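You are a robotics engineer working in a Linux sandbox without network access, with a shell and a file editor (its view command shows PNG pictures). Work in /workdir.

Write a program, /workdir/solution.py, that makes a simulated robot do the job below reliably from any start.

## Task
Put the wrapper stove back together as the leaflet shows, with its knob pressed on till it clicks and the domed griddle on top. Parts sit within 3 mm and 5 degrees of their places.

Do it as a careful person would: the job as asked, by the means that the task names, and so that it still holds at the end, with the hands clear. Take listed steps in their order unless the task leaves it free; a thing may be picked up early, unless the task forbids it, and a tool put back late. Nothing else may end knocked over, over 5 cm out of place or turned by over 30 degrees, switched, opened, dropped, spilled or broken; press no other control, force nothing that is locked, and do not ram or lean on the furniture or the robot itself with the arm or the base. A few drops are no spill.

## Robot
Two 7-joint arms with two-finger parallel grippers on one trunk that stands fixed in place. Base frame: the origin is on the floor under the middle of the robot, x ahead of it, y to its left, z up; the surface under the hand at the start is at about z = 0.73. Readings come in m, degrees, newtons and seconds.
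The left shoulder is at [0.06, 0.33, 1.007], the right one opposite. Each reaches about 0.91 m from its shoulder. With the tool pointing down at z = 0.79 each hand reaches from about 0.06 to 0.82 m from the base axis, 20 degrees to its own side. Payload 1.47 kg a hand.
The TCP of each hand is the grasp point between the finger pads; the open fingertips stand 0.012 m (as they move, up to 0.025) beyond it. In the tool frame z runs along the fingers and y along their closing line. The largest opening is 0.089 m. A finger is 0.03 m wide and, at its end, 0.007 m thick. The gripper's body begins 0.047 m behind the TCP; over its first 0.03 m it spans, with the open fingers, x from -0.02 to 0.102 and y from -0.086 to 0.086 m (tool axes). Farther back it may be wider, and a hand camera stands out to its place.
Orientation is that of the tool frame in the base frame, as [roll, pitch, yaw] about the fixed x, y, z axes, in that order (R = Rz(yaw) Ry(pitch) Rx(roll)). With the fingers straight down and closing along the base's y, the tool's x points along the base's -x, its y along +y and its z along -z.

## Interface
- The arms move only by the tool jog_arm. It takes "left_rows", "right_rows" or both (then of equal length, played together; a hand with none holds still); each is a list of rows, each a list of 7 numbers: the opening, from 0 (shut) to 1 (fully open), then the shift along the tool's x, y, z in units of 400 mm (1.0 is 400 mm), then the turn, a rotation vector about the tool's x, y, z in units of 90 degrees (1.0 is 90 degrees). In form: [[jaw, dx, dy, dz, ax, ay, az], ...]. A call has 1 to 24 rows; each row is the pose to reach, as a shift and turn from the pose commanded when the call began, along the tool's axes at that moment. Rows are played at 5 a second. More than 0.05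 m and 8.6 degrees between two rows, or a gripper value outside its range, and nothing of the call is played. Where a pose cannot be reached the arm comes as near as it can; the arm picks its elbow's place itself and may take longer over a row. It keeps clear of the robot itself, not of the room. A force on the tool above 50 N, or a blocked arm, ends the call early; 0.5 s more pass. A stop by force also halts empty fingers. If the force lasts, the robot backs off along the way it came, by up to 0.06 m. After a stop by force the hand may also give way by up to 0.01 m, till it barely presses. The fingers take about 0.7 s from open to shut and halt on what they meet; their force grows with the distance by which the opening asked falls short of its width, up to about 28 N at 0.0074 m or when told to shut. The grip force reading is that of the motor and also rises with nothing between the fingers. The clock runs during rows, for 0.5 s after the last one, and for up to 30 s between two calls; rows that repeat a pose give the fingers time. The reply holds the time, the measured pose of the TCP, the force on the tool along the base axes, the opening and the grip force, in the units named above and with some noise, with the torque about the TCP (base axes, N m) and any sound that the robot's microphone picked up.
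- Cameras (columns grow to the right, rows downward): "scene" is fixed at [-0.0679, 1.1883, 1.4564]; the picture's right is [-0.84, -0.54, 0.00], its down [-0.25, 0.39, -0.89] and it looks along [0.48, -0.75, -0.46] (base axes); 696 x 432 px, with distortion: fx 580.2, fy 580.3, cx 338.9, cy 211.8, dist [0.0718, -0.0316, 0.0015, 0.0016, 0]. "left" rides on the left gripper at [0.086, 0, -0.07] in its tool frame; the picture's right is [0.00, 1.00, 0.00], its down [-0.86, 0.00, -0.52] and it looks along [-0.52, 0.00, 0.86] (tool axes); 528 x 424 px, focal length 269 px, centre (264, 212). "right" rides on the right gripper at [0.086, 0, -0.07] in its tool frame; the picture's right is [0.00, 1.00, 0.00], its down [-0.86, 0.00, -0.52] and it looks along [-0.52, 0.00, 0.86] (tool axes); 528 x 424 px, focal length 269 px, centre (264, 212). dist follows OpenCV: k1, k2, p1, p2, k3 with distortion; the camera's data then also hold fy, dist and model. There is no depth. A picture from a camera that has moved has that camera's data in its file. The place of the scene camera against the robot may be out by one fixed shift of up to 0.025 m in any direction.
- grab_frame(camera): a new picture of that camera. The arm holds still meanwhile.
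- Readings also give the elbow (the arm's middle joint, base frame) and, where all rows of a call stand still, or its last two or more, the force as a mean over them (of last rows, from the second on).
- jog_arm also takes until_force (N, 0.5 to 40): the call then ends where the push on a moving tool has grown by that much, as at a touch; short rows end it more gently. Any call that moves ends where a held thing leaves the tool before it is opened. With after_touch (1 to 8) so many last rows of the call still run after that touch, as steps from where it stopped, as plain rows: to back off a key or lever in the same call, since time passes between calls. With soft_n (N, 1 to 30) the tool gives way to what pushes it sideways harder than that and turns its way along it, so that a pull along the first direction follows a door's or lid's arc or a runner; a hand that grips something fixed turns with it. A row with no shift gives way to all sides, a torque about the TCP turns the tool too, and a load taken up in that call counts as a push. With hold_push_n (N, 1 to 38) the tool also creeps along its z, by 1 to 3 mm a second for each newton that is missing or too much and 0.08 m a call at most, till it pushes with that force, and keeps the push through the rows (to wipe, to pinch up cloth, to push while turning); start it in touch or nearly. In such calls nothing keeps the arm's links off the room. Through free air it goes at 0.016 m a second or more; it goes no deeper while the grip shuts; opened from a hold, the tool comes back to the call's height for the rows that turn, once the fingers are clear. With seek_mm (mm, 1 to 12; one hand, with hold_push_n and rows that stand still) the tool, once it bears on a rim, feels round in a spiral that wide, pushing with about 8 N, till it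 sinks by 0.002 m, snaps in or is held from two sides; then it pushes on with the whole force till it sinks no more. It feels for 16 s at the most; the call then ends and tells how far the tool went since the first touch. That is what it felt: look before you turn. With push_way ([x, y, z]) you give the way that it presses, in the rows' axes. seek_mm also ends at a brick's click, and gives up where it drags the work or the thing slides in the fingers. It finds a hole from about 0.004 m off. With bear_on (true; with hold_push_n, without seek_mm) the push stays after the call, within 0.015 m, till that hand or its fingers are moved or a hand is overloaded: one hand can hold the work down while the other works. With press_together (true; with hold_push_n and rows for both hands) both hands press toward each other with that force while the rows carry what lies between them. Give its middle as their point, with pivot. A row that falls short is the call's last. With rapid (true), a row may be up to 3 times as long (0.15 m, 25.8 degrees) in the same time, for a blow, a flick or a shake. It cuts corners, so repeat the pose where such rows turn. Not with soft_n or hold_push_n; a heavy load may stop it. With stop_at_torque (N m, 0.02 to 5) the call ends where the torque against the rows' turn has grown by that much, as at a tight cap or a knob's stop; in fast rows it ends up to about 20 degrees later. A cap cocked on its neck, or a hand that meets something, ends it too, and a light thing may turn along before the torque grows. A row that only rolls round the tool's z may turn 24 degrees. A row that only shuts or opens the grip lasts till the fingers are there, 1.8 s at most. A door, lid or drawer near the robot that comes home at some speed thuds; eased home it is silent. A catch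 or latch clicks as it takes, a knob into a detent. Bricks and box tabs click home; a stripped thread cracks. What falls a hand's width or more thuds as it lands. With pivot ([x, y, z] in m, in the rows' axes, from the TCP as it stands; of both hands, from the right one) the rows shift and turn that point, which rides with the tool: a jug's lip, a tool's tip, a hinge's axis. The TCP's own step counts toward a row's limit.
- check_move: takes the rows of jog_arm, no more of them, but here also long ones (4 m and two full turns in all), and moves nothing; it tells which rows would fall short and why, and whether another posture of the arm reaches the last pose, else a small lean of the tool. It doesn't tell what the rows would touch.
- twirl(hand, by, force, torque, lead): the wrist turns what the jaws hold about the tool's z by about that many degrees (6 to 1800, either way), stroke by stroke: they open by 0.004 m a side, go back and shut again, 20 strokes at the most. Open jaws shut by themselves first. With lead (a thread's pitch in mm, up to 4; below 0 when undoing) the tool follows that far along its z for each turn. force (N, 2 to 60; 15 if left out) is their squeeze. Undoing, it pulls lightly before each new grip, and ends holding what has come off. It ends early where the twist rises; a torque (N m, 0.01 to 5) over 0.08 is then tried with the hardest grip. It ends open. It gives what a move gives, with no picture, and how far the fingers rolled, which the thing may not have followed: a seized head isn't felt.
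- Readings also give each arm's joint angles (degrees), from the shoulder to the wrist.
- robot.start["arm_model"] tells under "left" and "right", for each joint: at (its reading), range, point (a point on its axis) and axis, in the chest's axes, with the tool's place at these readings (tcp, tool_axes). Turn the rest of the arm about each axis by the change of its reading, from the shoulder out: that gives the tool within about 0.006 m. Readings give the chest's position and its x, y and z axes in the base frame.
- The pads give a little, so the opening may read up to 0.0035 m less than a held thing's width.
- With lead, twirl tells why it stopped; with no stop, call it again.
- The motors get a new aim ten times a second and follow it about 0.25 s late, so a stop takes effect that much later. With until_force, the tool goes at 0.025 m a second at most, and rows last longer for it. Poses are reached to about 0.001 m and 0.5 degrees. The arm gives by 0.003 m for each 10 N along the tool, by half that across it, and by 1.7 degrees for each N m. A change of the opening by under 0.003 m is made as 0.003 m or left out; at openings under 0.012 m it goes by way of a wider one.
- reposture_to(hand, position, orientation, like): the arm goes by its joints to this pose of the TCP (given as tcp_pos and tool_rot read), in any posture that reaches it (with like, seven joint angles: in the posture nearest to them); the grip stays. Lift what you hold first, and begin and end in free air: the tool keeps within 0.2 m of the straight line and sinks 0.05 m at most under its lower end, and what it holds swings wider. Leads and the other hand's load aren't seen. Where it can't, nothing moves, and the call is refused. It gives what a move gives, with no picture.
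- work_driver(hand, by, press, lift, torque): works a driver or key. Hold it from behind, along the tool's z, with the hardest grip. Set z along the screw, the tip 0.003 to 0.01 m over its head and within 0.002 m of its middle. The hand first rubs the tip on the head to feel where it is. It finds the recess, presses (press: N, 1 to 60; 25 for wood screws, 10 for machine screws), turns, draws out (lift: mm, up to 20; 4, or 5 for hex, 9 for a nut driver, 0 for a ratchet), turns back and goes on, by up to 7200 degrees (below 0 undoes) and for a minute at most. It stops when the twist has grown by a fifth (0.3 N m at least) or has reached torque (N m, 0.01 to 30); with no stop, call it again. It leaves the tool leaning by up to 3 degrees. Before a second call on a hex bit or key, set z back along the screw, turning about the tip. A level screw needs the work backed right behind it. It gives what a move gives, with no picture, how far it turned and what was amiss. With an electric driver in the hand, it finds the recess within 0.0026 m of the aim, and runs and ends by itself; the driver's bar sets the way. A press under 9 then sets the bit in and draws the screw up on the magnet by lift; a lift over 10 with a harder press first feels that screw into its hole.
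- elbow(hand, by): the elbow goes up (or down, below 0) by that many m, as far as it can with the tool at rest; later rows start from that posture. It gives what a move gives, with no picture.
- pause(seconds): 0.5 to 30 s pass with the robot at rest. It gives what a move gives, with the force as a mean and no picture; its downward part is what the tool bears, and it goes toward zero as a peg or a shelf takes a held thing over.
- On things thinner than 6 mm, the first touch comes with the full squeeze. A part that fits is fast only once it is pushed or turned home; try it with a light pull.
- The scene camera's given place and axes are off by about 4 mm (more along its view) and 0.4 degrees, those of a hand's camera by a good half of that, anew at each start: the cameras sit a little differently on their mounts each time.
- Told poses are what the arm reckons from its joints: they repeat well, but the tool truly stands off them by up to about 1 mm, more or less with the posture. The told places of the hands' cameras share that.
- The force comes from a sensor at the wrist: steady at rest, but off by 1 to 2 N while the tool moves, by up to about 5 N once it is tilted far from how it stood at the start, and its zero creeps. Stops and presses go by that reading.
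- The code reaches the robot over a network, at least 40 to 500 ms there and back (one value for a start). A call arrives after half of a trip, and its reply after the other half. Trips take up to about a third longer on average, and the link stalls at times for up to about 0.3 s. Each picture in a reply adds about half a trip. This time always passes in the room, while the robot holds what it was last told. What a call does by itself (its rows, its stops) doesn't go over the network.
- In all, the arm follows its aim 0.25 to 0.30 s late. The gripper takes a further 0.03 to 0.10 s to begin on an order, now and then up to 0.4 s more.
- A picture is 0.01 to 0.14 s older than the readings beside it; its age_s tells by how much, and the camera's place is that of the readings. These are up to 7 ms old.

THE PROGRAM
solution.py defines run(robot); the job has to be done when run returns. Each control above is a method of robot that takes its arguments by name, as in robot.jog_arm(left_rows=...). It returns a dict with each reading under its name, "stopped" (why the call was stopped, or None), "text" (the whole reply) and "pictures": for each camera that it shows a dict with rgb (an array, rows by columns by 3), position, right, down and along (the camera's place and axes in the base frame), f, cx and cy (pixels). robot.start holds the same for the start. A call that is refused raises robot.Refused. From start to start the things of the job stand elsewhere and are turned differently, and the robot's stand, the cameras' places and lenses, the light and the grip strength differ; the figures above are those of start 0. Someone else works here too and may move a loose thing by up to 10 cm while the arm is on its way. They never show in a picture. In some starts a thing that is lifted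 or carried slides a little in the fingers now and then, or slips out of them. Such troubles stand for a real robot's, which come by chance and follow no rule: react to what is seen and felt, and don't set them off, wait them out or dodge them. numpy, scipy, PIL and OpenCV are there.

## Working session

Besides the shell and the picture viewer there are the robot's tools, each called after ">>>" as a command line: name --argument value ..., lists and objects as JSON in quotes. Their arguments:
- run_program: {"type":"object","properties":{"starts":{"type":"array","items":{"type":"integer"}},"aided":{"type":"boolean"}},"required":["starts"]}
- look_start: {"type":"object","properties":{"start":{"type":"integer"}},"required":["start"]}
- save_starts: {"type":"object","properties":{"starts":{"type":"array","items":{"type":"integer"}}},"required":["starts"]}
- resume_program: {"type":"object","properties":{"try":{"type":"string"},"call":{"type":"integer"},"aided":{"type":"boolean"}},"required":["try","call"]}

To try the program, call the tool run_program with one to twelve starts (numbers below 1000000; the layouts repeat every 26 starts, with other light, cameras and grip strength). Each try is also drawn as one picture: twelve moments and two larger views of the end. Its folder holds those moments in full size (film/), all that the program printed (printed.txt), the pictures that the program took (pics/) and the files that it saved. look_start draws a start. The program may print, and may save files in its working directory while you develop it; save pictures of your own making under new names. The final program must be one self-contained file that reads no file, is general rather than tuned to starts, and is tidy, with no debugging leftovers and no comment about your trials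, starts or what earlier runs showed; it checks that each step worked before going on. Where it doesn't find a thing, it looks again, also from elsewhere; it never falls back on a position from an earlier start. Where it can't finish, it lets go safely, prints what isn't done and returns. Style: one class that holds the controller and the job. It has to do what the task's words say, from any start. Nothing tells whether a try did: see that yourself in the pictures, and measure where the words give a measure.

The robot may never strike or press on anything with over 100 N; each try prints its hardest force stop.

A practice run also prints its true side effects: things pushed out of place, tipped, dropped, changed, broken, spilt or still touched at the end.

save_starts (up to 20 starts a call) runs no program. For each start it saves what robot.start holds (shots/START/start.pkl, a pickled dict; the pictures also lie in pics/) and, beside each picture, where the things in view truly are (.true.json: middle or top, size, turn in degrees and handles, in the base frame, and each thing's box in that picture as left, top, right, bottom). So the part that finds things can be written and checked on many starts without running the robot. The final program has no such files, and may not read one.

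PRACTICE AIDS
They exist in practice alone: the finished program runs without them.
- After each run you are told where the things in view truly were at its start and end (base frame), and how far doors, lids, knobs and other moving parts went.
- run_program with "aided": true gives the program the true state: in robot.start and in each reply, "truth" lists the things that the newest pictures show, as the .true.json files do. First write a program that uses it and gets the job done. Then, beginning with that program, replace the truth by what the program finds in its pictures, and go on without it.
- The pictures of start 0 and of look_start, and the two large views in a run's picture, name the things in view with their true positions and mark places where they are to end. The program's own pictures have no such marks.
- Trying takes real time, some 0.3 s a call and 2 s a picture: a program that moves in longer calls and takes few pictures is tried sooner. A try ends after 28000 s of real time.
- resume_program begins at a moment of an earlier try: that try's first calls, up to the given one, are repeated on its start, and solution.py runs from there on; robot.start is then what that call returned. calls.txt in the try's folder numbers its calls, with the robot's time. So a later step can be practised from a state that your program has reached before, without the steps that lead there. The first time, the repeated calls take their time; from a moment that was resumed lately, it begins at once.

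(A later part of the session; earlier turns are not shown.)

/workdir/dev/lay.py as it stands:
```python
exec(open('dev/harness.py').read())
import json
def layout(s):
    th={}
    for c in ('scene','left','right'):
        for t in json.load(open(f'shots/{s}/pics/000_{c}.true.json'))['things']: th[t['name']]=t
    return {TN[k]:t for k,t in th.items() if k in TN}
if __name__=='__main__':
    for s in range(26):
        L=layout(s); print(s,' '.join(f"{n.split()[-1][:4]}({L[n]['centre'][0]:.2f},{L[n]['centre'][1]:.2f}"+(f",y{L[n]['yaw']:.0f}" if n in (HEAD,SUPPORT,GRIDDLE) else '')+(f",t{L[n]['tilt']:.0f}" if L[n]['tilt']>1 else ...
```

```bash
cd /workdir; cat dev/src/e_plan.py dev/src/f_look.py
```

```text
    # ------------------------------------------------------------------------------ planning

    def seats(self, name, turns=None):
        """The poses that count as a part's place on the stove, or the place with other turns."""
        x, y, z, yaw = SEATS[name]
        return np.array([self.where[STOVE] @ pose(x * MM, y * MM, z * MM, yaw + turn)
                         for turn in turns or SYMMETRY[name]])

    def stops(self, name):
        """Poses where a part can be put down to take it anew: free spots of the board, or the pan support."""
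        if name == GRIDDLE:
            return self.seats(name, ANY_TURN)
        others = self.obstacles(name)[:, :2]
        spots = [self.where[FURNITURE] @ pose(x, side * y)
                 for x, y, side in product((-0.16, -0.09), (0.2, 0.26, 0.32), (-1, 1))]
        return np.array([spot @ pose(yaw=yaw) for spot in spots for yaw in range(0, 360, 30)
                         if norm(others - spot[:2, 3], axis=1).min() > self.radius[name] + 0.03
                         and self.floor(placed(spot, self.skins[name])).min() == BOARD_TOP]).reshape(-1, 4, 4)

    @staticmethod
    def grips(name):
        """The tool poses, in a part's frame, that hold it, and what speaks against each."""
        width, _, radius, height, overhang, bearings = GRIPS[name]
        grips, costs = [], []
        for bearing, side, pitch in product(bearings, (-90, 90), (0, -8, 8, -15, 15, -22, 22)):
            shift = 0 if radius else 6 * np.sign(pitch)
            lift = (overhang - abs(shift)) * abs(np.sin(np.radians(pitch)))
            grips.append(pose(yaw=bearing) @ pose(radius * MM, 0, (height + lift) * MM) @ tool_down(side, pitch)
                         @ pose(-shift * MM, 0, -fingertip(width * MM)))
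            eye_hidden = name == HEAD and side == 90
            costs.append((pitch / 15) ** 2 + 2 * eye_hidden)
        return np.array(grips), np.array(costs)

    @staticmethod
    def efforts(poses, grips):
        """How awkward it is to come down on poses with grips, by hand, pose and grip; and the wrist's roll there."""
        tools = poses[:, None] @ grips
        slant = 5 * np.abs(tools[..., 2, 1])
        return (np.array([strain(hand, tools) + strain(hand, pose(z=HOVER) @ tools) + slant for hand in HANDS]),
                np.array([arm_joints(hand, tools)[0][..., 6] for hand in HANDS]))

    def crowding(self, tool, opening, points):
        """How close a hand that comes down to a pose gets to the points; infinite if it may touch them or the floor."""
        tips = placed(tool, skin(hand_shape(opening)[:2], 1))
        if (tips[:, 2] - self.floor(tips)).min() < 0:
            return np.inf
        points = points[norm(points[:, :2] - tool[:2, 3], axis=1) < 0.22]
        local = placed(inv(tool), np.vstack([points - [0, 0, rise] for rise in (0, 0.015, 0.03)]))
        gap = 0.015
        for k, solid in enumerate(hand_shape(opening)):
            corners = skin([solid], 1)
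            outside = np.maximum(corners.min(0) - local, local - corners.max(0)).clip(0)
            gap = min(gap, norm(outside, axis=1).min(initial=1) - (0.005 if k > 3 else 0))
        return 0.006 / gap if gap > 0.002 else np.inf

    def above(self, name, goal):
        """The pose over a goal from which a part is lowered into it."""
        rise = self.sunk(self.relief(name), goal, self.skins[name])
        return pose(z=np.clip(rise, 0.02, 0.06)) @ goal

    def best_move(self, name, start, goals, onward, whim):
        """The cheapest way to carry a part to one of the goals: cost, hand, grip and goal; or None."""
        grips, costs = self.grips(name)
        (taking, first_roll), (leaving, last_roll) = self.efforts(start[None], grips), self.efforts(goals, grips)
        costs = (costs + whim * self.random.random(len(grips)) + taking + leaving + np.reshape(onward, (-1, 1))
                 + np.abs(last_roll - first_roll) / 200)
        points, known, options = self.obstacles(name), {}, []
        for h, k, g in zip(*np.unravel_index(costs.argsort(axis=None)[:np.isfinite(costs).sum()], costs.shape)):
            cost = costs[h, k, g]
            for tool in (start @ grips[g], goals[k] @ grips[g]):
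                key = (tool.round(3) + 0).tobytes()
                if key not in known and np.isfinite(cost):
                    known[key] = self.crowding(tool, GRIPS[name][1] * MM, points)
                cost += known.get(key, 0)
            if np.isfinite(cost):
                options.append((cost, HANDS[h], grips[g], goals[k]))
            if len(options) >= 150:
                break
        for cost, hand, grip, goal in sorted(options, key=lambda option: option[0])[:25]:
            if self.way(hand, pose(z=HOVER) @ start @ grip, self.above(name, goal) @ grip, name, grip):
                return cost, hand, grip, goal
        return None

    def plan(self, name, start, whim=0):
        """The next move for a part: to its seat or, where no one grip serves for both ends, to a stop."""
        move = self.best_move(name, start, self.seats(name), 0, whim)
        stops = self.stops(name) if move is None else []
        if len(stops):
            grips, costs = self.grips(name)
            seating = self.efforts(self.seats(name), grips)[0].min(1, keepdims=True)
            onward = (self.efforts(stops, grips)[0] + seating + costs).min((0, 2))
            move = self.best_move(name, start, stops, onward, whim)
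        return move

    def plan_swing(self):
        """How to turn the griddle where it lies so that its handle can be taken: hand, grip and turn; or None."""
        start, points, options = self.where[GRIDDLE], self.obstacles(GRIDDLE), []
        pitches = np.array([0, -15, 15, -30, 30])
        grips = np.array([pose(0.128, 0, (9 + 15 * abs(np.sin(np.radians(pitch)))) * MM) @ tool_down(side, pitch)
                          @ pose(z=-fingertip(0.022)) for side in (0, 180) for pitch in pitches])
        for turn in (*range(-180, 0, 30), *range(30, 181, 30)):
            arc = self.swung(start, turn)
            costs = self.efforts(arc, grips)[0].max(1) + np.tile(pitches / 25, 2) ** 2 + abs(turn) / 60
            handle = placed(arc, np.array([[0.19, 0, 0.02]]))
            if np.isinf(costs.min()) or norm(points - handle, axis=-1).min() < 0.025:
                continue
            onward = self.plan(GRIDDLE, pose(*start[:2, 3], BOARD_TOP, heading(arc[-1])))
            for h, g in np.argwhere(np.isfinite(costs)) if onward else ():
                crowding = max(self.crowding(pose(z=0.004) @ T @ grips[g], 0.045, points) for T in arc[::2])
                options.append((costs[h, g] + crowding + onward[0], HANDS[h], grips[g], turn))
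        best = min(options, key=lambda option: option[0], default=(np.inf,))
        return best[1:] if np.isfinite(best[0]) else None

    @staticmethod
    def swung(start, turn):
        """The poses of a part that turns about the vertical through its middle."""
        middle = pose(*start[:3, 3])
        return np.array([middle @ pose(yaw=yaw) @ inv(middle) @ start
                         for yaw in np.linspace(0, turn, abs(turn) // 15 * 2 + 1)])

    # ------------------------------------------------------------------------------ looking

    def look_at(self, hand, point, distance, yaw):
        self.call_on(hand)
        self.travel(hand, self.viewpoint(hand, point, distance, yaw))
        return self.take(hand)

    def find_stove(self):
        """Looks over the table till the stove shows; gives that picture."""
        self.reposture('left', RESTING['left'])
        for x, y, yaw in ((0.50, -0.10, 0), (0.55, -0.02, -30), (0.55, -0.25, 40)):
            self.reposture('right', pose(x, y, 1.12) @ tool_down(yaw))
            view = self.take('right')
            stove = self.search(STOVE, [view], (0.6, 0), (0.25, 0.35))
            if stove is not None:
                self.where[STOVE] = self.where[FURNITURE] = pose(*stove[:2, 3], BOARD_TOP, heading(stove))
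                return view
        raise RuntimeError('the stove is not to be seen')

    def survey(self, names, views=()):
        """Looks over the stove and the board with both hands and finds the parts in the pictures."""
        first, views = bool(views), list(views)
        for hand, side in (('left', 1), ('right', -1)):
            for offset, distance, yaw in (((0, 0, 0.066), 0.28, 30), ((-0.05, 0.33, 0), 0.42, 70),
                                          ((-0.04, 0.22, 0), 0.42, -90), ((0, 0, 0.066), 0.28, -75)):
                point = placed(self.where[STOVE], np.array([offset]) * [1, side, 1])[0]
                views.append(self.look_at(hand, point, distance, yaw * side + (0 if first else self.random.uniform(-40, 40))))
            if first:
                self.calibrate(hand, [view for view in views if view['hand'] == hand])
        for name in sorted(names, key=self.radius.get, reverse=True):
            self.where.pop(name, None)
            self.seek(name, views, self.where[STOVE][:2, 3], (0.3, 0.65))

    def seek(self, name, views, middle, reach):
        """Searches the pictures for a part on the board and then on the stove; tells whether it was found."""
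        T = self.search(name, views, middle, reach)
        for level in (0.069, 0.1, 0.132):
            if T is None:
                T = self.search(name, views, self.where[STOVE][:2, 3], (0.13, 0.13), BOARD_TOP + level)
        if T is not None:
            self.where[name] = T
        return T is not None

    def still_there(self, name, view):
        """Tells whether a new picture shows a part where it was, and if so makes its pose more exact."""
        last = self.where[name]
        T, _ = self.settle(name, last, [view], 2)
        if not self.convincing(name, T, [view]) or (self.views[name] and self.apart(name, T, last, view) > 0.005):
            self.views[name] = []
            return False
        self.views[name] = self.views[name][-2:] + [view]
        self.where[name], _ = self.settle(name, T, self.views[name], 3)
        return True

    def apart(self, name, first, second, view):
        """How far two poses of a part lie apart across a camera's line of sight."""
        marks = [[0, 0, LOOKS[name][0] * MM]] + [[self.radius[name], 0, 0]] * (SYMMETRY[name] is not ANY_TURN)
        here, there = placed(first, np.array(marks)), placed(second, np.array(marks))
        return norm(np.cross(there - here, unit(here - self.camera(view)[:3, 3])), axis=1).max()

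    def inspect(self, name):
        """Measures a part in two close pictures from different sides, searching for it if it has gone."""
        self.views[name] = []
        for _ in range(6):
            if name not in self.where:
                self.survey([part for part in ORDER[ORDER.index(name):]])
                continue
            middle = placed(self.where[name], self.skins[name]).mean(0)
            hand = min(HANDS, key=lambda h: norm(middle - SHOULDER[h]) + 0.15 * self.parked(h))
            yaw = heading(self.tool(hand))
            if self.views[name]:
                roll = self.state[hand + '_joint angles'][6] * (1 if hand == 'left' else -1)
                yaw -= 90 * np.sign(roll)
            view = self.look_at(hand, middle, 0.17 + 0.8 * self.radius[name], yaw)
            if self.still_there(name, view):
                if len(self.views[name]) > 1:
                    return
            elif not self.seek(name, [view], middle[:2], (0.14, 0.14)):
                del self.where[name]
        raise RuntimeError(f'the {name} is not to be found')

    def seated(self, name):
        """Whether a part, as last measured, sits in its place."""
        errors = inv(self.seats(name)) @ self.where[name]
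        error = errors[np.abs(heading(errors)).argmin()]
        turned = SYMMETRY[name] is not ANY_TURN and abs(heading(error)) > 3.5
        return (not turned and norm(error[:2, 3]) < 0.003 and abs(error[2, 3]) < 0.003
                and self.radius[name] * np.sin(np.radians(tilt(error))) < 0.003)
```

```bash
cd /workdir; cat dev/src/g_job.py; cat dev/dbg.py dev/lg.sh dev/build.sh dev/ed.py dev/rp.py
```

```text
    # ------------------------------------------------------------------------------ handling

    def lower(self, hand, goal, force, beyond=0.003):
        """Goes slowly down to a little beyond a tool pose or till it bears; gives how far above the pose it is."""
        self.glide(hand, [pose(z=-beyond) @ goal], 0.0015, until_force=force)
        return self.tool(hand)[2, 3] - goal[2, 3]

    def rise(self, hand, height):
        self.move(hand, [pose(z=height) @ self.tool(hand)], 0.008)

    def holds(self, hand, width):
        return abs(self.state[hand + '_grip_width'] / MM - width) < 2.5

    def grasp(self, name, hand, grip, width, opening):
        """Comes down on a part, after a last look, and shuts the fingers on it."""
        self.call_on(hand)
        self.set_opening(hand, opening * MM)
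        self.travel(hand, pose(z=HOVER) @ self.where[name] @ grip)
        last, view = self.where[name], self.take(hand)
        if not self.still_there(name, view):
            raise RuntimeError(f'the {name} has been moved')
        T, _ = self.refine(name, self.where[name], [view], spread(1.5, 0.2, 0.1, 0.5), scales=(1.4, 1))
        if SYMMETRY[name] is ANY_TURN:
            T = T @ pose(yaw=heading(last) - heading(T))
        self.where[name] = T
        self.move(hand, [pose(z=HOVER - 0.01) @ T @ grip], 0.01)
        self.glide(hand, [pose(z=0.012) @ T @ grip], 0.004, until_force=5)
        if self.state['stopped'] or self.lower(hand, T @ grip, 5, 0) > 0.0025:
            raise RuntimeError(f'the fingers met something on their way to the {name}')
        self.set_opening(hand, 0)
        if not self.holds(hand, width):
            raise RuntimeError(f'the fingers missed the {name}')

    def measure(self, name, hand, grip, doubt):
        """From one picture: the grip that the hand truly has on a part, and how the stove stands off its pose."""
        if not self.holds(hand, GRIPS[name][0]):
            raise RuntimeError(f'the {name} has slipped')
        view, stove = self.take(hand), self.where[STOVE]
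        guesses = view['tool'] @ inv(grip) @ self.jostled(spread((3, 0.2), 3, (0.5, 5), 4, grip))
        T, score = self.best_fit(name, guesses, [view], spread((1, 0.3), 0.7, (0.5, doubt), 4, grip))
        self.where[name] = T
        if not self.convincing(name, T, [view]) and score < 0.3:
            raise RuntimeError(f'the {name} is askew in the fingers')
        seen, _ = self.refine(STOVE, stove, [view], spread(1, 0.5, 0.1, 0.15), scales=(2, 1.4, 1, 1))
        return inv(T) @ view['tool'], seen @ inv(stove)

    def press(self, hand, seat):
        """Pushes the knob down in small steps till it clicks, then eases off; tells whether it clicked."""
        self.lower(hand, pose(z=0.005) @ seat, 5, 0)
        step = np.linalg.solve(self.tool(hand)[:3, :3], [0, 0, -0.002])
        clicked = False
        while not clicked and self.push(hand) < 32 and self.tool(hand)[2, 3] > seat[2, 3] - 0.008:
            self.jog(hand, [pose(*step)] * 2)
            clicked = 'snap' in self.state['text']
        for _ in range(10):
            if self.push(hand) > 5:
                self.jog(hand, [pose(*-step)] * 2)
        return clicked

    def push(self, hand):
        return self.state[hand + '_contact_force'][2]

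    def release(self, name, hand, opening):
        self.set_opening(hand, opening * MM)
        self.held = None
        self.rise(hand, HOVER)

    def carry(self, name, hand, grip, goal):
        """Takes a part and puts it down at the goal, feeling round for the way in if it is caught."""
        width, opening = GRIPS[name][:2]
        self.grasp(name, hand, grip, width, opening)
        self.held = name, hand, grip, self.where[name]
        doubt = 0.7 + 0.2 * tilt(self.where[name])
        self.rise(hand, HOVER)
        over = self.above(name, goal)
        self.travel(hand, over @ grip, name, grip)
        for x, y in [(0, 0), (0, 0)] + list(circle(1.5 * MM, 0, 5)[:, :2]):
            grip, shift = self.measure(name, hand, grip, doubt)
            aim = pose(x, y) @ shift @ goal @ grip
            if np.isinf(strain(hand, aim) + self.crowding(aim, width * MM, self.obstacles(name))):
                raise RuntimeError(f'the {name} has slid too far in the fingers')
            self.move(hand, [over @ inv(goal) @ aim], 0.004)
            if self.press(hand, aim) if name == KNOB and goal[2, 3] > BOARD_TOP + 0.01 else self.lower(hand, aim, 3) < 0.0035:
                self.where[name] = goal
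                return self.release(name, hand, opening)
            self.move(hand, [over @ inv(goal) @ aim], 0.004)
        raise RuntimeError(f'the {name} does not go in')

    def swing(self, hand, grip, turn):
        """Turns the griddle by its handle, its pan sliding where it lies."""
        self.grasp(GRIDDLE, hand, grip, 21.5, 45)
        arc = self.swung(self.where[GRIDDLE], turn)
        self.move(hand, pose(z=0.004) @ arc @ grip, 0.01)
        self.lower(hand, arc[-1] @ grip, 3, 0)
        self.where[GRIDDLE] = arc[-1]
        self.release(GRIDDLE, hand, 45)

    def let_go(self):
        """Puts back what is still held, opens the fingers and lifts the hands clear."""
        if self.held and self.state[self.held[1] + '_grip_width'] > 0.002:
            name, hand, grip, origin = self.held
            self.travel(hand, self.above(name, origin) @ grip, name, grip)
            self.lower(hand, origin @ grip, 3)
            self.where[name] = origin
            self.release(name, hand, GRIPS[name][1])
        self.held = None
        for hand in HANDS:
            if not self.parked(hand):
                self.set_opening(hand, self.state[hand + '_grip_width'] + 0.016)
                self.rise(hand, 0.02)

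    # ------------------------------------------------------------------------------ the job

    def install(self, name):
        """Moves a part till it is seen to sit in its place, starting afresh whenever a step fails."""
        setbacks = 0
        for _ in range(10):
            self.inspect(name)
            if self.seated(name):
                return
            move = self.plan(name, self.where[name], setbacks)
            turning = self.plan_swing() if move is None and name == GRIDDLE else None
            if move is None and turning is None:
                raise RuntimeError(f'the {name} lies where no hand can take it')
            try:
                if move:
                    self.carry(name, *move[1:])
                else:
                    self.swing(*turning)
            except RuntimeError as setback:
                print(f'Starting afresh: {setback}.')
                setbacks += 1
                self.let_go()
        raise RuntimeError(f'the {name} would not go into its place')

    def assemble(self):
        to_do = list(ORDER)
        try:
            self.survey(ORDER, [self.find_stove()])
            while to_do:
                self.install(to_do[0])
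                to_do.pop(0)
            print('The stove is put together.')
        except (RuntimeError, self.robot.Refused) as trouble:
            print(f'Giving up: {trouble}. Not in place: {", ".join(to_do)}.')
        try:
            self.let_go()
            for hand in HANDS:
                self.park(hand)
        except (RuntimeError, self.robot.Refused) as trouble:
            print(f'The hands could not be taken back: {trouble}.')


def run(robot):
    StoveAssembler(robot).assemble()


import pickle, time, traceback
np.set_printoptions(precision=1, suppress=True, linewidth=200)
TN={'gas knob':'knob','drip dish':'drip dish','burner head':'burner head','brass flame ring':'brass ring','burner cap':'burner cap','red wind guard':'wind guard','pan support':'pan support','domed wrapper griddle':'griddle','stove body':'stove body'}
CEN={'knob':(0,0,.010),'drip dish':(0,0,.008),'burner head':(-.0075,0,.023),'brass ring':(0,0,.0055),'burner cap':(0,0,.008),'wind guard':(0,0,.018),'pan support':(0,0,.039),'griddle':(.0525,0,.014),'stove body':(-.010,0,.05)}
YAW={'burner head':90,'stove body':90,'pan support':0,'griddle':0}
class Spy:
    def __init__(s, r): s.r = r; s.start = r.start; s.Refused = r.Refused; s.n = 0; s.truth = {}; s.log = open('log.txt', 'w')
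    def __getattr__(s, k):
        def f(**kw):
            s.n += 1; o = getattr(s.r, k)(**kw)
            if k == 'grab_frame': s.truth = {TN[t['name']]: t for t in o.get('truth', []) if t['name'] in TN}
            h = [l for l in o['text'].split('\n') if l.startswith('heard')]
            if h or o.get('stopped'): print('      call', s.n, (o.get('stopped') or '')[:150], h, file=s.log)
            return o
        return f
class Dbg(StoveAssembler):
    def __init__(s, robot):
        super().__init__(Spy(robot)); s.rec = []; s.ev = []
    def P(s, *a): print(f"[{s.robot.n} t{s.state['t']:.0f} p{len(s.rec)-1}]", *a, file=s.robot.log, flush=True)
    def err(s, name, T):
        t = s.robot.truth.get(name)
        if t is None: return np.full(5, np.nan)
        e = (T[:3, :3] @ CEN[name] + T[:3, 3] - t['centre']) * 1e3; per = 180 if name == SUPPORT else 360
        return np.r_[e, tilt(T) - t['tilt'], (heading(T) - t['yaw'] - YAW[name] + per / 2) % per - per / 2 if name in YAW else 0]
    def prepare(s, picture, hand, tool, opening):
        v = super().prepare(picture, hand, tool, opening); v['id'] = len(s.rec)
        s.rec.append(dict(pic={**picture, 'rgb': cv2.imencode('.png', picture['rgb'])[1]}, hand=hand, tool=tool, opening=opening, truth=dict(s.robot.truth), where=dict(s.where), mount=dict(s.mount), call=s.robot.n)); return v
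    def survey(s, names, views=()):
        super().survey(names, views); s.P('survey', {n: s.where[n][:3, 3].round(3).tolist() if n in s.where else None for n in names}, 'stove', s.err(STOVE, s.where[STOVE]))
    def still_there(s, name, view):
        last = s.where[name]; ok = super().still_there(name, view); T = s.where[name]
        s.ev.append(('see', name, view['id'], ok, last, T, [v['id'] for v in s.views[name]]))
        s.P('  see', name, view['hand'], ok, f'sc {s.edge_score(name, T, [view]):.2f} col {s.colour_score(name, T, [view]):.2f} tilt {tilt(T):.0f} z {T[2,3]*1e3:.1f} err', s.err(name, T)); return ok
    def seek(s, name, views, middle, reach):
        ok = super().seek(name, views, middle, reach)
        if len(views) < 3 or not ok: s.P('  seek', name, ok, s.err(name, s.where[name]) if ok else '')
        return ok
    def seated(s, name):
        ok = super().seated(name); e = inv(s.seats(name)[0]) @ s.where[name]; t = s.robot.truth.get(name)
        if norm(e[:3, 3]) < .05:
            tr = ''
            if t and STOVE in s.robot.truth:
                Z = pose(*np.add(s.robot.truth[STOVE]['centre'][:2], [.01, 0]), BOARD_TOP) @ inv(s.where[STOVE]) @ s.seats(name)[0]
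                tr = ('TRUE off', -s.err(name, Z))
            s.P('  seated', name, ok, e[:3, 3] * 1e3, f'tilt {tilt(e):.1f} yaw {heading(e):.1f}', *tr)
        return ok
    def carry(s, name, hand, grip, goal):
        s.P('CARRY', name, hand, f'yaw {heading(s.where[name] @ grip):.0f}>{heading(goal @ grip):.0f} pitch {180 - tilt(grip):.0f}', (s.where[name][:3, 3] * 1e3).round(), '>', (goal[:3, 3] * 1e3).round()); super().carry(name, hand, grip, goal)
    def swing(s, hand, grip, turn):
        s.P('SWING', hand, turn, f'pitch {180 - tilt(grip):.0f}'); super().swing(hand, grip, turn)
    def measure(s, name, hand, grip, doubt):
        try: g, shift = super().measure(name, hand, grip, doubt)
        except RuntimeError:
            s.ev.append(('held', name, len(s.rec) - 1, False, grip, None, None)); s.P('  held?', name, s.err(name, s.where[name])); raise
        d = untwist(inv(g) @ grip); T = s.where[name]; S = shift @ s.where[STOVE]
        s.ev.append(('held', name, len(s.rec) - 1, True, grip, T, S))
        s.P('  held', name, 'slide', d[:3] * 1e3, np.degrees(d[3:]), f'sc {s.lastsc:.2f} err', s.err(name, T), 'stove', s.err(STOVE, S), 'rel', (s.err(name, T) - s.err(STOVE, S))[:2]); return g, shift
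    def convincing(s, name, T, views):
        s.lastsc = s.edge_score(name, T, views); return super().convincing(name, T, views)
    def lower(s, hand, goal, force, beyond=0.003):
        g = super().lower(hand, goal, force, beyond); s.P(f'  lower gap {g*1e3:.1f} xy', (s.tool(hand) - goal)[:2, 3] * 1e3, 'F', s.state[hand + '_contact_force'], 'w', s.state[hand + '_grip_width']); return g
    def let_go(s):
        s.P('LETGO', traceback.format_exc().strip().split('\n')[-1]); super().let_go()
def run(robot):
    s = Dbg(robot)
    try: s.assemble()
    finally:
        s.P('END', time.process_time()); pickle.dump((s.rec, s.ev), open('rec.pkl', 'wb'))
def _press(s, hand, seat):
    j = s.jog; L = []
    def jog(h, m, **o):
        r = j(h, m, **o); L.append(f"{(s.tool(h) - seat)[2, 3] * 1e3:.1f}:{s.state[h + '_contact_force'][2]:.0f}" + '*' * ('snap' in s.state['text'])); return r
    s.jog = jog
    try: ok = StoveAssembler.press(s, hand, seat)
    finally: del s.jog
    s.P('  press', ok, ' '.join(L), s.state[hand + '_contact_force']); return ok
Dbg.press = _press
#!/bin/sh
cd /workdir; cat runs/$1/log.txt | sed -e 's/the force on the tool changed by as much as was asked.*\[/touch [/' -e 's/  */ /g' -e 's/stopped in row/row/' | grep -v 'survey' | cut -c1-${2:-200}
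#!/bin/sh
cd /workdir
if [ "$1" = dbg ]; then cat dev/src/*.py dev/dbg.py > solution.py; else cat dev/src/*.py > solution.py; fi
python3 -m pyflakes solution.py 2>/dev/null | head; python3 -c "import ast;ast.parse(open('solution.py').read())"
import glob
def sub(a,b,count=1):
    hits=[f for f in sorted(glob.glob('/workdir/dev/src/*.py')) if a in open(f).read()]
    assert len(hits)==1,(hits,a)
    s=open(hits[0]).read(); assert s.count(a)==count,(s.count(a),a); open(hits[0],'w').write(s.replace(a,b))
def method(name,text):
    import re
    hits=[f for f in sorted(glob.glob('/workdir/dev/src/*.py')) if f'    def {name}(' in open(f).read()]
    assert len(hits)==1,(hits,name)
    s=open(hits[0]).read(); i=s.index(f'    def {name}(')
    if s[:i].endswith('    @staticmethod\n'): i-=len('    @staticmethod\n')
    m=re.search(r'\n\n(    def |    @static|    # ---|\ndef )',s[i+10:]); j=i+10+m.start()+1 if m else len(s)
    open(hits[0],'w').write(s[:i]+text+s[j:] if text else s[:i]+s[j+1:])
exec(open('dev/harness.py').read())
class Run:
    def __init__(s,d):
        s.rec,s.ev=pickle.load(open(f'runs/{d}/rec.pkl','rb')); s.a=StoveAssembler(Fake(0)); s.cache={}; s.d=d
    def view(s,i):
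        r=s.rec[i]; a=s.a
        m=s.rec[max(i,10) if len(s.rec)>10 else -1]['mount']; a.mount=dict(m)
        if i not in s.cache:
            s.cache[i]=a.prepare({**r['pic'],'rgb':s.rgb(i)},r['hand'],r['tool'],r['opening'])
        return s.cache[i]
    def rgb(s,i): return cv2.imdecode(s.rec[i]['pic']['rgb'],1)
    def at(s,i):
        v=s.view(i); s.a.where=dict(s.rec[i]['where']); return v
    def show(s,i,things=(),zoom=None,size=400):
        v=s.at(i)
        for n,T in things: s.a.where[n]=T
        return draw(s.a,v,s.rgb(i),things,zoom,size) if things else s.rgb(i)[:,:,::-1].copy()
def zoom(R,i,name,T=None,size=390,gam=.6,dots=True):
    v=R.at(i); T=true_pose(name,R.rec[i]['truth'][name]) if T is None else T; R.a.where[name]=T
    u=R.a.pixels(v,placed(inv(R.a.camera(v))@T,R.a.skins[name])).clip(0,[528,424]); lo=u.min(0)-6;hi=u.max(0)+6;k=size/(hi-lo).max()
    im=cv2.warpAffine(R.rgb(i)[:,:,::-1],np.array([[k,0,-lo[0]*k],[0,k,-lo[1]*k]]),(size,size),flags=cv2.INTER_CUBIC)
    im=(255*(im/255.)**gam).astype(np.uint8)
    if dots:
        for q in (R.a.project(v,T,*R.a.visible_edges(name,T,v))[0]-lo)*k: cv2.circle(im,tuple(int(x) for x in np.round(q)),1,(0,255,0),-1)
    return im
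```

```bash
cd /workdir; cat dev/harness.py dev/bundle.py dev/t7.py; ls runs; ls shots | wc -l; cat shots/0/pics/000_scene.true.json 2>/dev/null | head -c 2500; ls shots/0/pics
```

```text
exec(open('dev/data.py').read())
import os,time
SRC=''.join(open(f).read() for f in sorted(glob.glob('dev/src/*.py')))
exec(SRC)
class Fake:
    def __init__(s,n): s.start=pickle.load(open(f'shots/{n}/start.pkl','rb'))
def true_pose(name,t):
    yaw=t['yaw']+YAW.get(name,0); T=pose(yaw=yaw); T[:3,3]=t['centre']-T[:3,:3]@CEN[name]; return T
def load(n,V):
    a=StoveAssembler(Fake(n)); T={}
    a.radius={k:norm(p[:,:2],axis=1).max() for k,p in a.skins.items()}
    for v in V: T.update({TN[k]:t for k,t in v['truth'].items() if k in TN}); v['view']=a.prepare(v['pic'],v['hand'],v['tool'],.089)
    return a,T
def draw(a,view,rgb,things,zoom=None,size=400):
    im=rgb[:,:,::-1].copy(); im[~view['free']]=im[~view['free']]//2+[60,0,0]
    U=[a.project(view,T,*a.visible_edges(n,T,view))[0] for n,T in things]; u=np.vstack(U)
    if zoom and len(u)>3:
        lo=u.min(0)-10;hi=u.max(0)+10;k=size/(hi-lo).max()
        im=cv2.warpAffine(im,np.array([[k,0,-lo[0]*k],[0,k,-lo[1]*k]]),(size,size),flags=cv2.INTER_CUBIC); u=(u-lo)*k
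    for q in u: cv2.circle(im,tuple(int(x) for x in np.round(q)),1 if zoom else 0,(0,255,0),-1)
    return im
exec(open('dev/rp.py').read())
def bundle(name,f,d,items,free,rounds=6,dsd=1.5,scales=(2,1.4,1,1,1,1,1,1)):
    "items: [a, pose, views, sd, where]; shared dims d"
    d0=dict(d); priors=[it[1].copy() for it in items]
    for r in range(rounds):
        H=np.eye(len(free))/dsd**2; g=np.array([d0[k]-d[k] for k in free])/dsd**2; res=[]
        for it,P0 in zip(items,priors):
            a,T,views,sd,a.where=it; MODELS[name]=f(d); K=inv(sd@sd.T)
            T,_=a.refine(name,T,views,sd,P0,scales=(3,2) if r==0 else (scales[r],)); it[1]=T
            A=[];B=[];O=[];W=[]
            for v in views:
                eye=(inv(T)@a.camera(v))[:3,3]; P,Tn=edges(f(d),eye); ok=a.in_sight(name,T,v,P)
                if ok.sum()<4: continue
                m,o,w=a.edge_offsets(name,T,v,scales[r]); uv,n=a.project(v,T,P[ok],Tn[ok]); J=[]
                for k in free:
                    for h in(1e-3,-1e-3):
                        Q,_=edges(f({**d,k:d[k]+h}),eye)
                        if len(Q)==len(P): J.append(dot(a.project(v,T,Q[ok],Tn[ok])[0]-uv,n)/h); break
                    else: J.append(0*o)
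                A.append(m);B.append(np.array(J).T);O.append(o);W.append(w/(1+(o/(.5*scales[r]))**2))
            if not A: continue
            A,B,O,W=map(np.concatenate,(A,B,O,W)); res.append(np.median(abs(O[W>0])))
            Hi=inv((A.T*W)@A+K); C=(A.T*W)@B; ga=(A.T*W)@O-K@untwist(inv(P0)@T)
            H+=(B.T*W)@B-C.T@Hi@C; g+=(B.T*W)@O-C.T@Hi@ga
        for k,x in zip(free,np.linalg.solve(H,g)*1.3): d[k]+=x
        print(r,round(np.mean(res),3),' '.join(f'{k}={d[k]:.2f}' for k in free)) if r in(0,rounds-2,rounds-1) else 0
    MODELS[name]=f(d); return d
def flat_items(runs,name,single=True):
    out=[]
    for R in runs:
        for e in R.ev:
            if e[0]=='see' and e[1]==name:
                t=R.rec[e[2]]['truth'].get(name)
                if t and t['tilt']<1:
                    T=true_pose(name,t)
                    if abs(T[2,3]-BOARD_TOP)<.0012:
                        T[2,3]=BOARD_TOP; v=R.at(e[2])
                        out.append([R.a,T,[v],spread(2,.2,.05,1.5),dict(R.a.where)])
    return out
exec(open('dev/lay.py').read().replace("__name__=='__main__'","0"))
import sys
rng=np.random.default_rng(1); moved=float(sys.argv[1]); which=[ORDER[int(c)] for c in sys.argv[2]]
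def desc(a,T,m):
    c,h,g,goal=m; p=T@g; q=goal@g
    return f"{h[0]} c{c:.1f} yaw{heading(p):.0f}>{heading(q):.0f} pitch{180-tilt(q):.0f} goal{goal[:3,3].round(2)}"
for s in (range(26) if len(sys.argv)<4 else map(int,sys.argv[3].split(','))):
    L=layout(s); a=StoveAssembler(Fake(s))
    c=L[STOVE]['centre'] if STOVE in L else [.678,-.113,0]
    a.where[STOVE]=a.where[FURNITURE]=pose(c[0]+.01,c[1],BOARD_TOP)
    for n in ORDER:
        T=true_pose(n,L[n]); T[2,3]=BOARD_TOP; a.where[n]=T
    out=[]
    for n in ORDER:
        if n in which:
            if moved:
                O=a.obstacles(n)
                for _ in range(200):
                    ang=rng.uniform(0,7); T=pose(*rng.uniform(.03,moved)*np.array([np.cos(ang),np.sin(ang)]))@a.where[n]
                    P=placed(T,a.skins[n][::7])
                    from scipy.spatial import cKDTree
                    if a.floor(T[None,:3,3])[0]==BOARD_TOP and cKDTree(O[:,:2]).query(P[:,:2])[0].min()>.008: a.where[n]=T; break
            t0=time.time(); txt=[]
            for k in range(4):
                T=a.where[n]; m=a.plan(n,T)
                if m is None and n==GRIDDLE:
                    w=a.plan_swing()
                    if w: a.where[n]=a.swung(T,w[2])[-1]; txt.append(f'SWING {w[0][0]} {w[2]} pitch{180-tilt(w[1]):.0f}'); continue
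                if m is None: txt.append(f'NONE!!!! {T[:2,3]} {heading(T):.0f} S{a.where[STOVE][:2,3]}'); break
                txt.append(desc(a,T,m)); a.where[n]=m[3]
                if min(norm(m[3]-Z) for Z in a.seats(n))<1e-6: break
            if len(txt)>1 or 'NONE' in txt[0] or m[0]>5.5 or n==GRIDDLE or len(sys.argv)>3: print(s,n,f'{time.time()-t0:.1f}s',' | '.join(txt),flush=True)
        a.where[n]=a.seats(n)[0]
002_start1
004_start0
005_start3
006_start17
007_start6
008_start6
009_start23
009_start5
010_start0
010_start1
010_start10
010_start11
010_start13
010_start14
010_start19
010_start2
010_start21
010_start22
010_start25
010_start8
011_start0
012_start0
013_start0
014_start0
015_start0
016_start1
016_start11
016_start20
016_start8
40
{"time_s": 0.0, "things": [{"name": "drip dish", "centre": [0.505, 0.244, 0.746], "size": [0.136, 0.136, 0.016], "yaw": -90.0, "tilt": 0, "foot_top_z": [0.738, 0.754], "box": [323, 244, 383, 282]}, {"name": "burner head", "centre": [0.61, -0.163, 0.761], "size": [0.048, 0.063, 0.046], "yaw": 111.0, "tilt": 0, "foot_top_z": [0.738, 0.784], "box": [390, 175, 407, 188]}, {"name": "brass flame ring", "centre": [0.441, -0.079, 0.743], "size": [0.052, 0.052, 0.011], "yaw": -159.0, "tilt": 0, "foot_top_z": [0.738, 0.749], "box": [427, 209, 447, 222]}, {"name": "burner cap", "centre": [0.508, -0.328, 0.746], "size": [0.038, 0.038, 0.016], "yaw": 96.0, "tilt": 0, "foot_top_z": [0.738, 0.754], "box": [445, 171, 458, 181]}, {"name": "red wind guard", "centre": [0.453, 0.464, 0.754], "size": [0.128, 0.128, 0.036], "yaw": -112.0, "tilt": 5, "foot_top_z": [0.728, 0.78], "box": [283, 290, 349, 349]}, {"name": "pan support", "centre": [0.748, 0.416, 0.777], "size": [0.206, 0.158, 0.078], "yaw": -174.0, "tilt": 0, "foot_top_z": [0.738, 0.816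], "box": [204, 220, 261, 290]}, {"name": "domed wrapper griddle", "centre": [0.696, -0.371, 0.753], "size": [0.275, 0.17, 0.028], "yaw": -173.0, "tilt": 4, "foot_top_z": [0.727, 0.778], "box": [362, 148, 445, 168]}, {"name": "gas knob", "centre": [0.464, 0.095, 0.748], "size": [0.038, 0.038, 0.02], "yaw": -29.0, "tilt": 0, "foot_top_z": [0.738, 0.758], "box": [391, 232, 407, 247]}, {"name": "stove body", "centre": [0.628, 0.037, 0.788], "size": [0.22, 0.236, 0.1], "yaw": -90.0, "tilt": 0, "foot_top_z": [0.738, 0.838], "box": [298, 171, 414, 243]}, {"name": "white prep board", "centre": [0.595, 0.037, 0.734], "size": [0.9, 0.34, 0.008], "yaw": -90.0, "tilt": 0, "foot_top_z": [0.73, 0.738], "box": [207, 159, 488, 335]}]}000_left.json
000_left.png
000_left.true.json
000_right.json
000_right.png
000_right.true.json
000_scene.json
000_scene.png
000_scene.true.json
```

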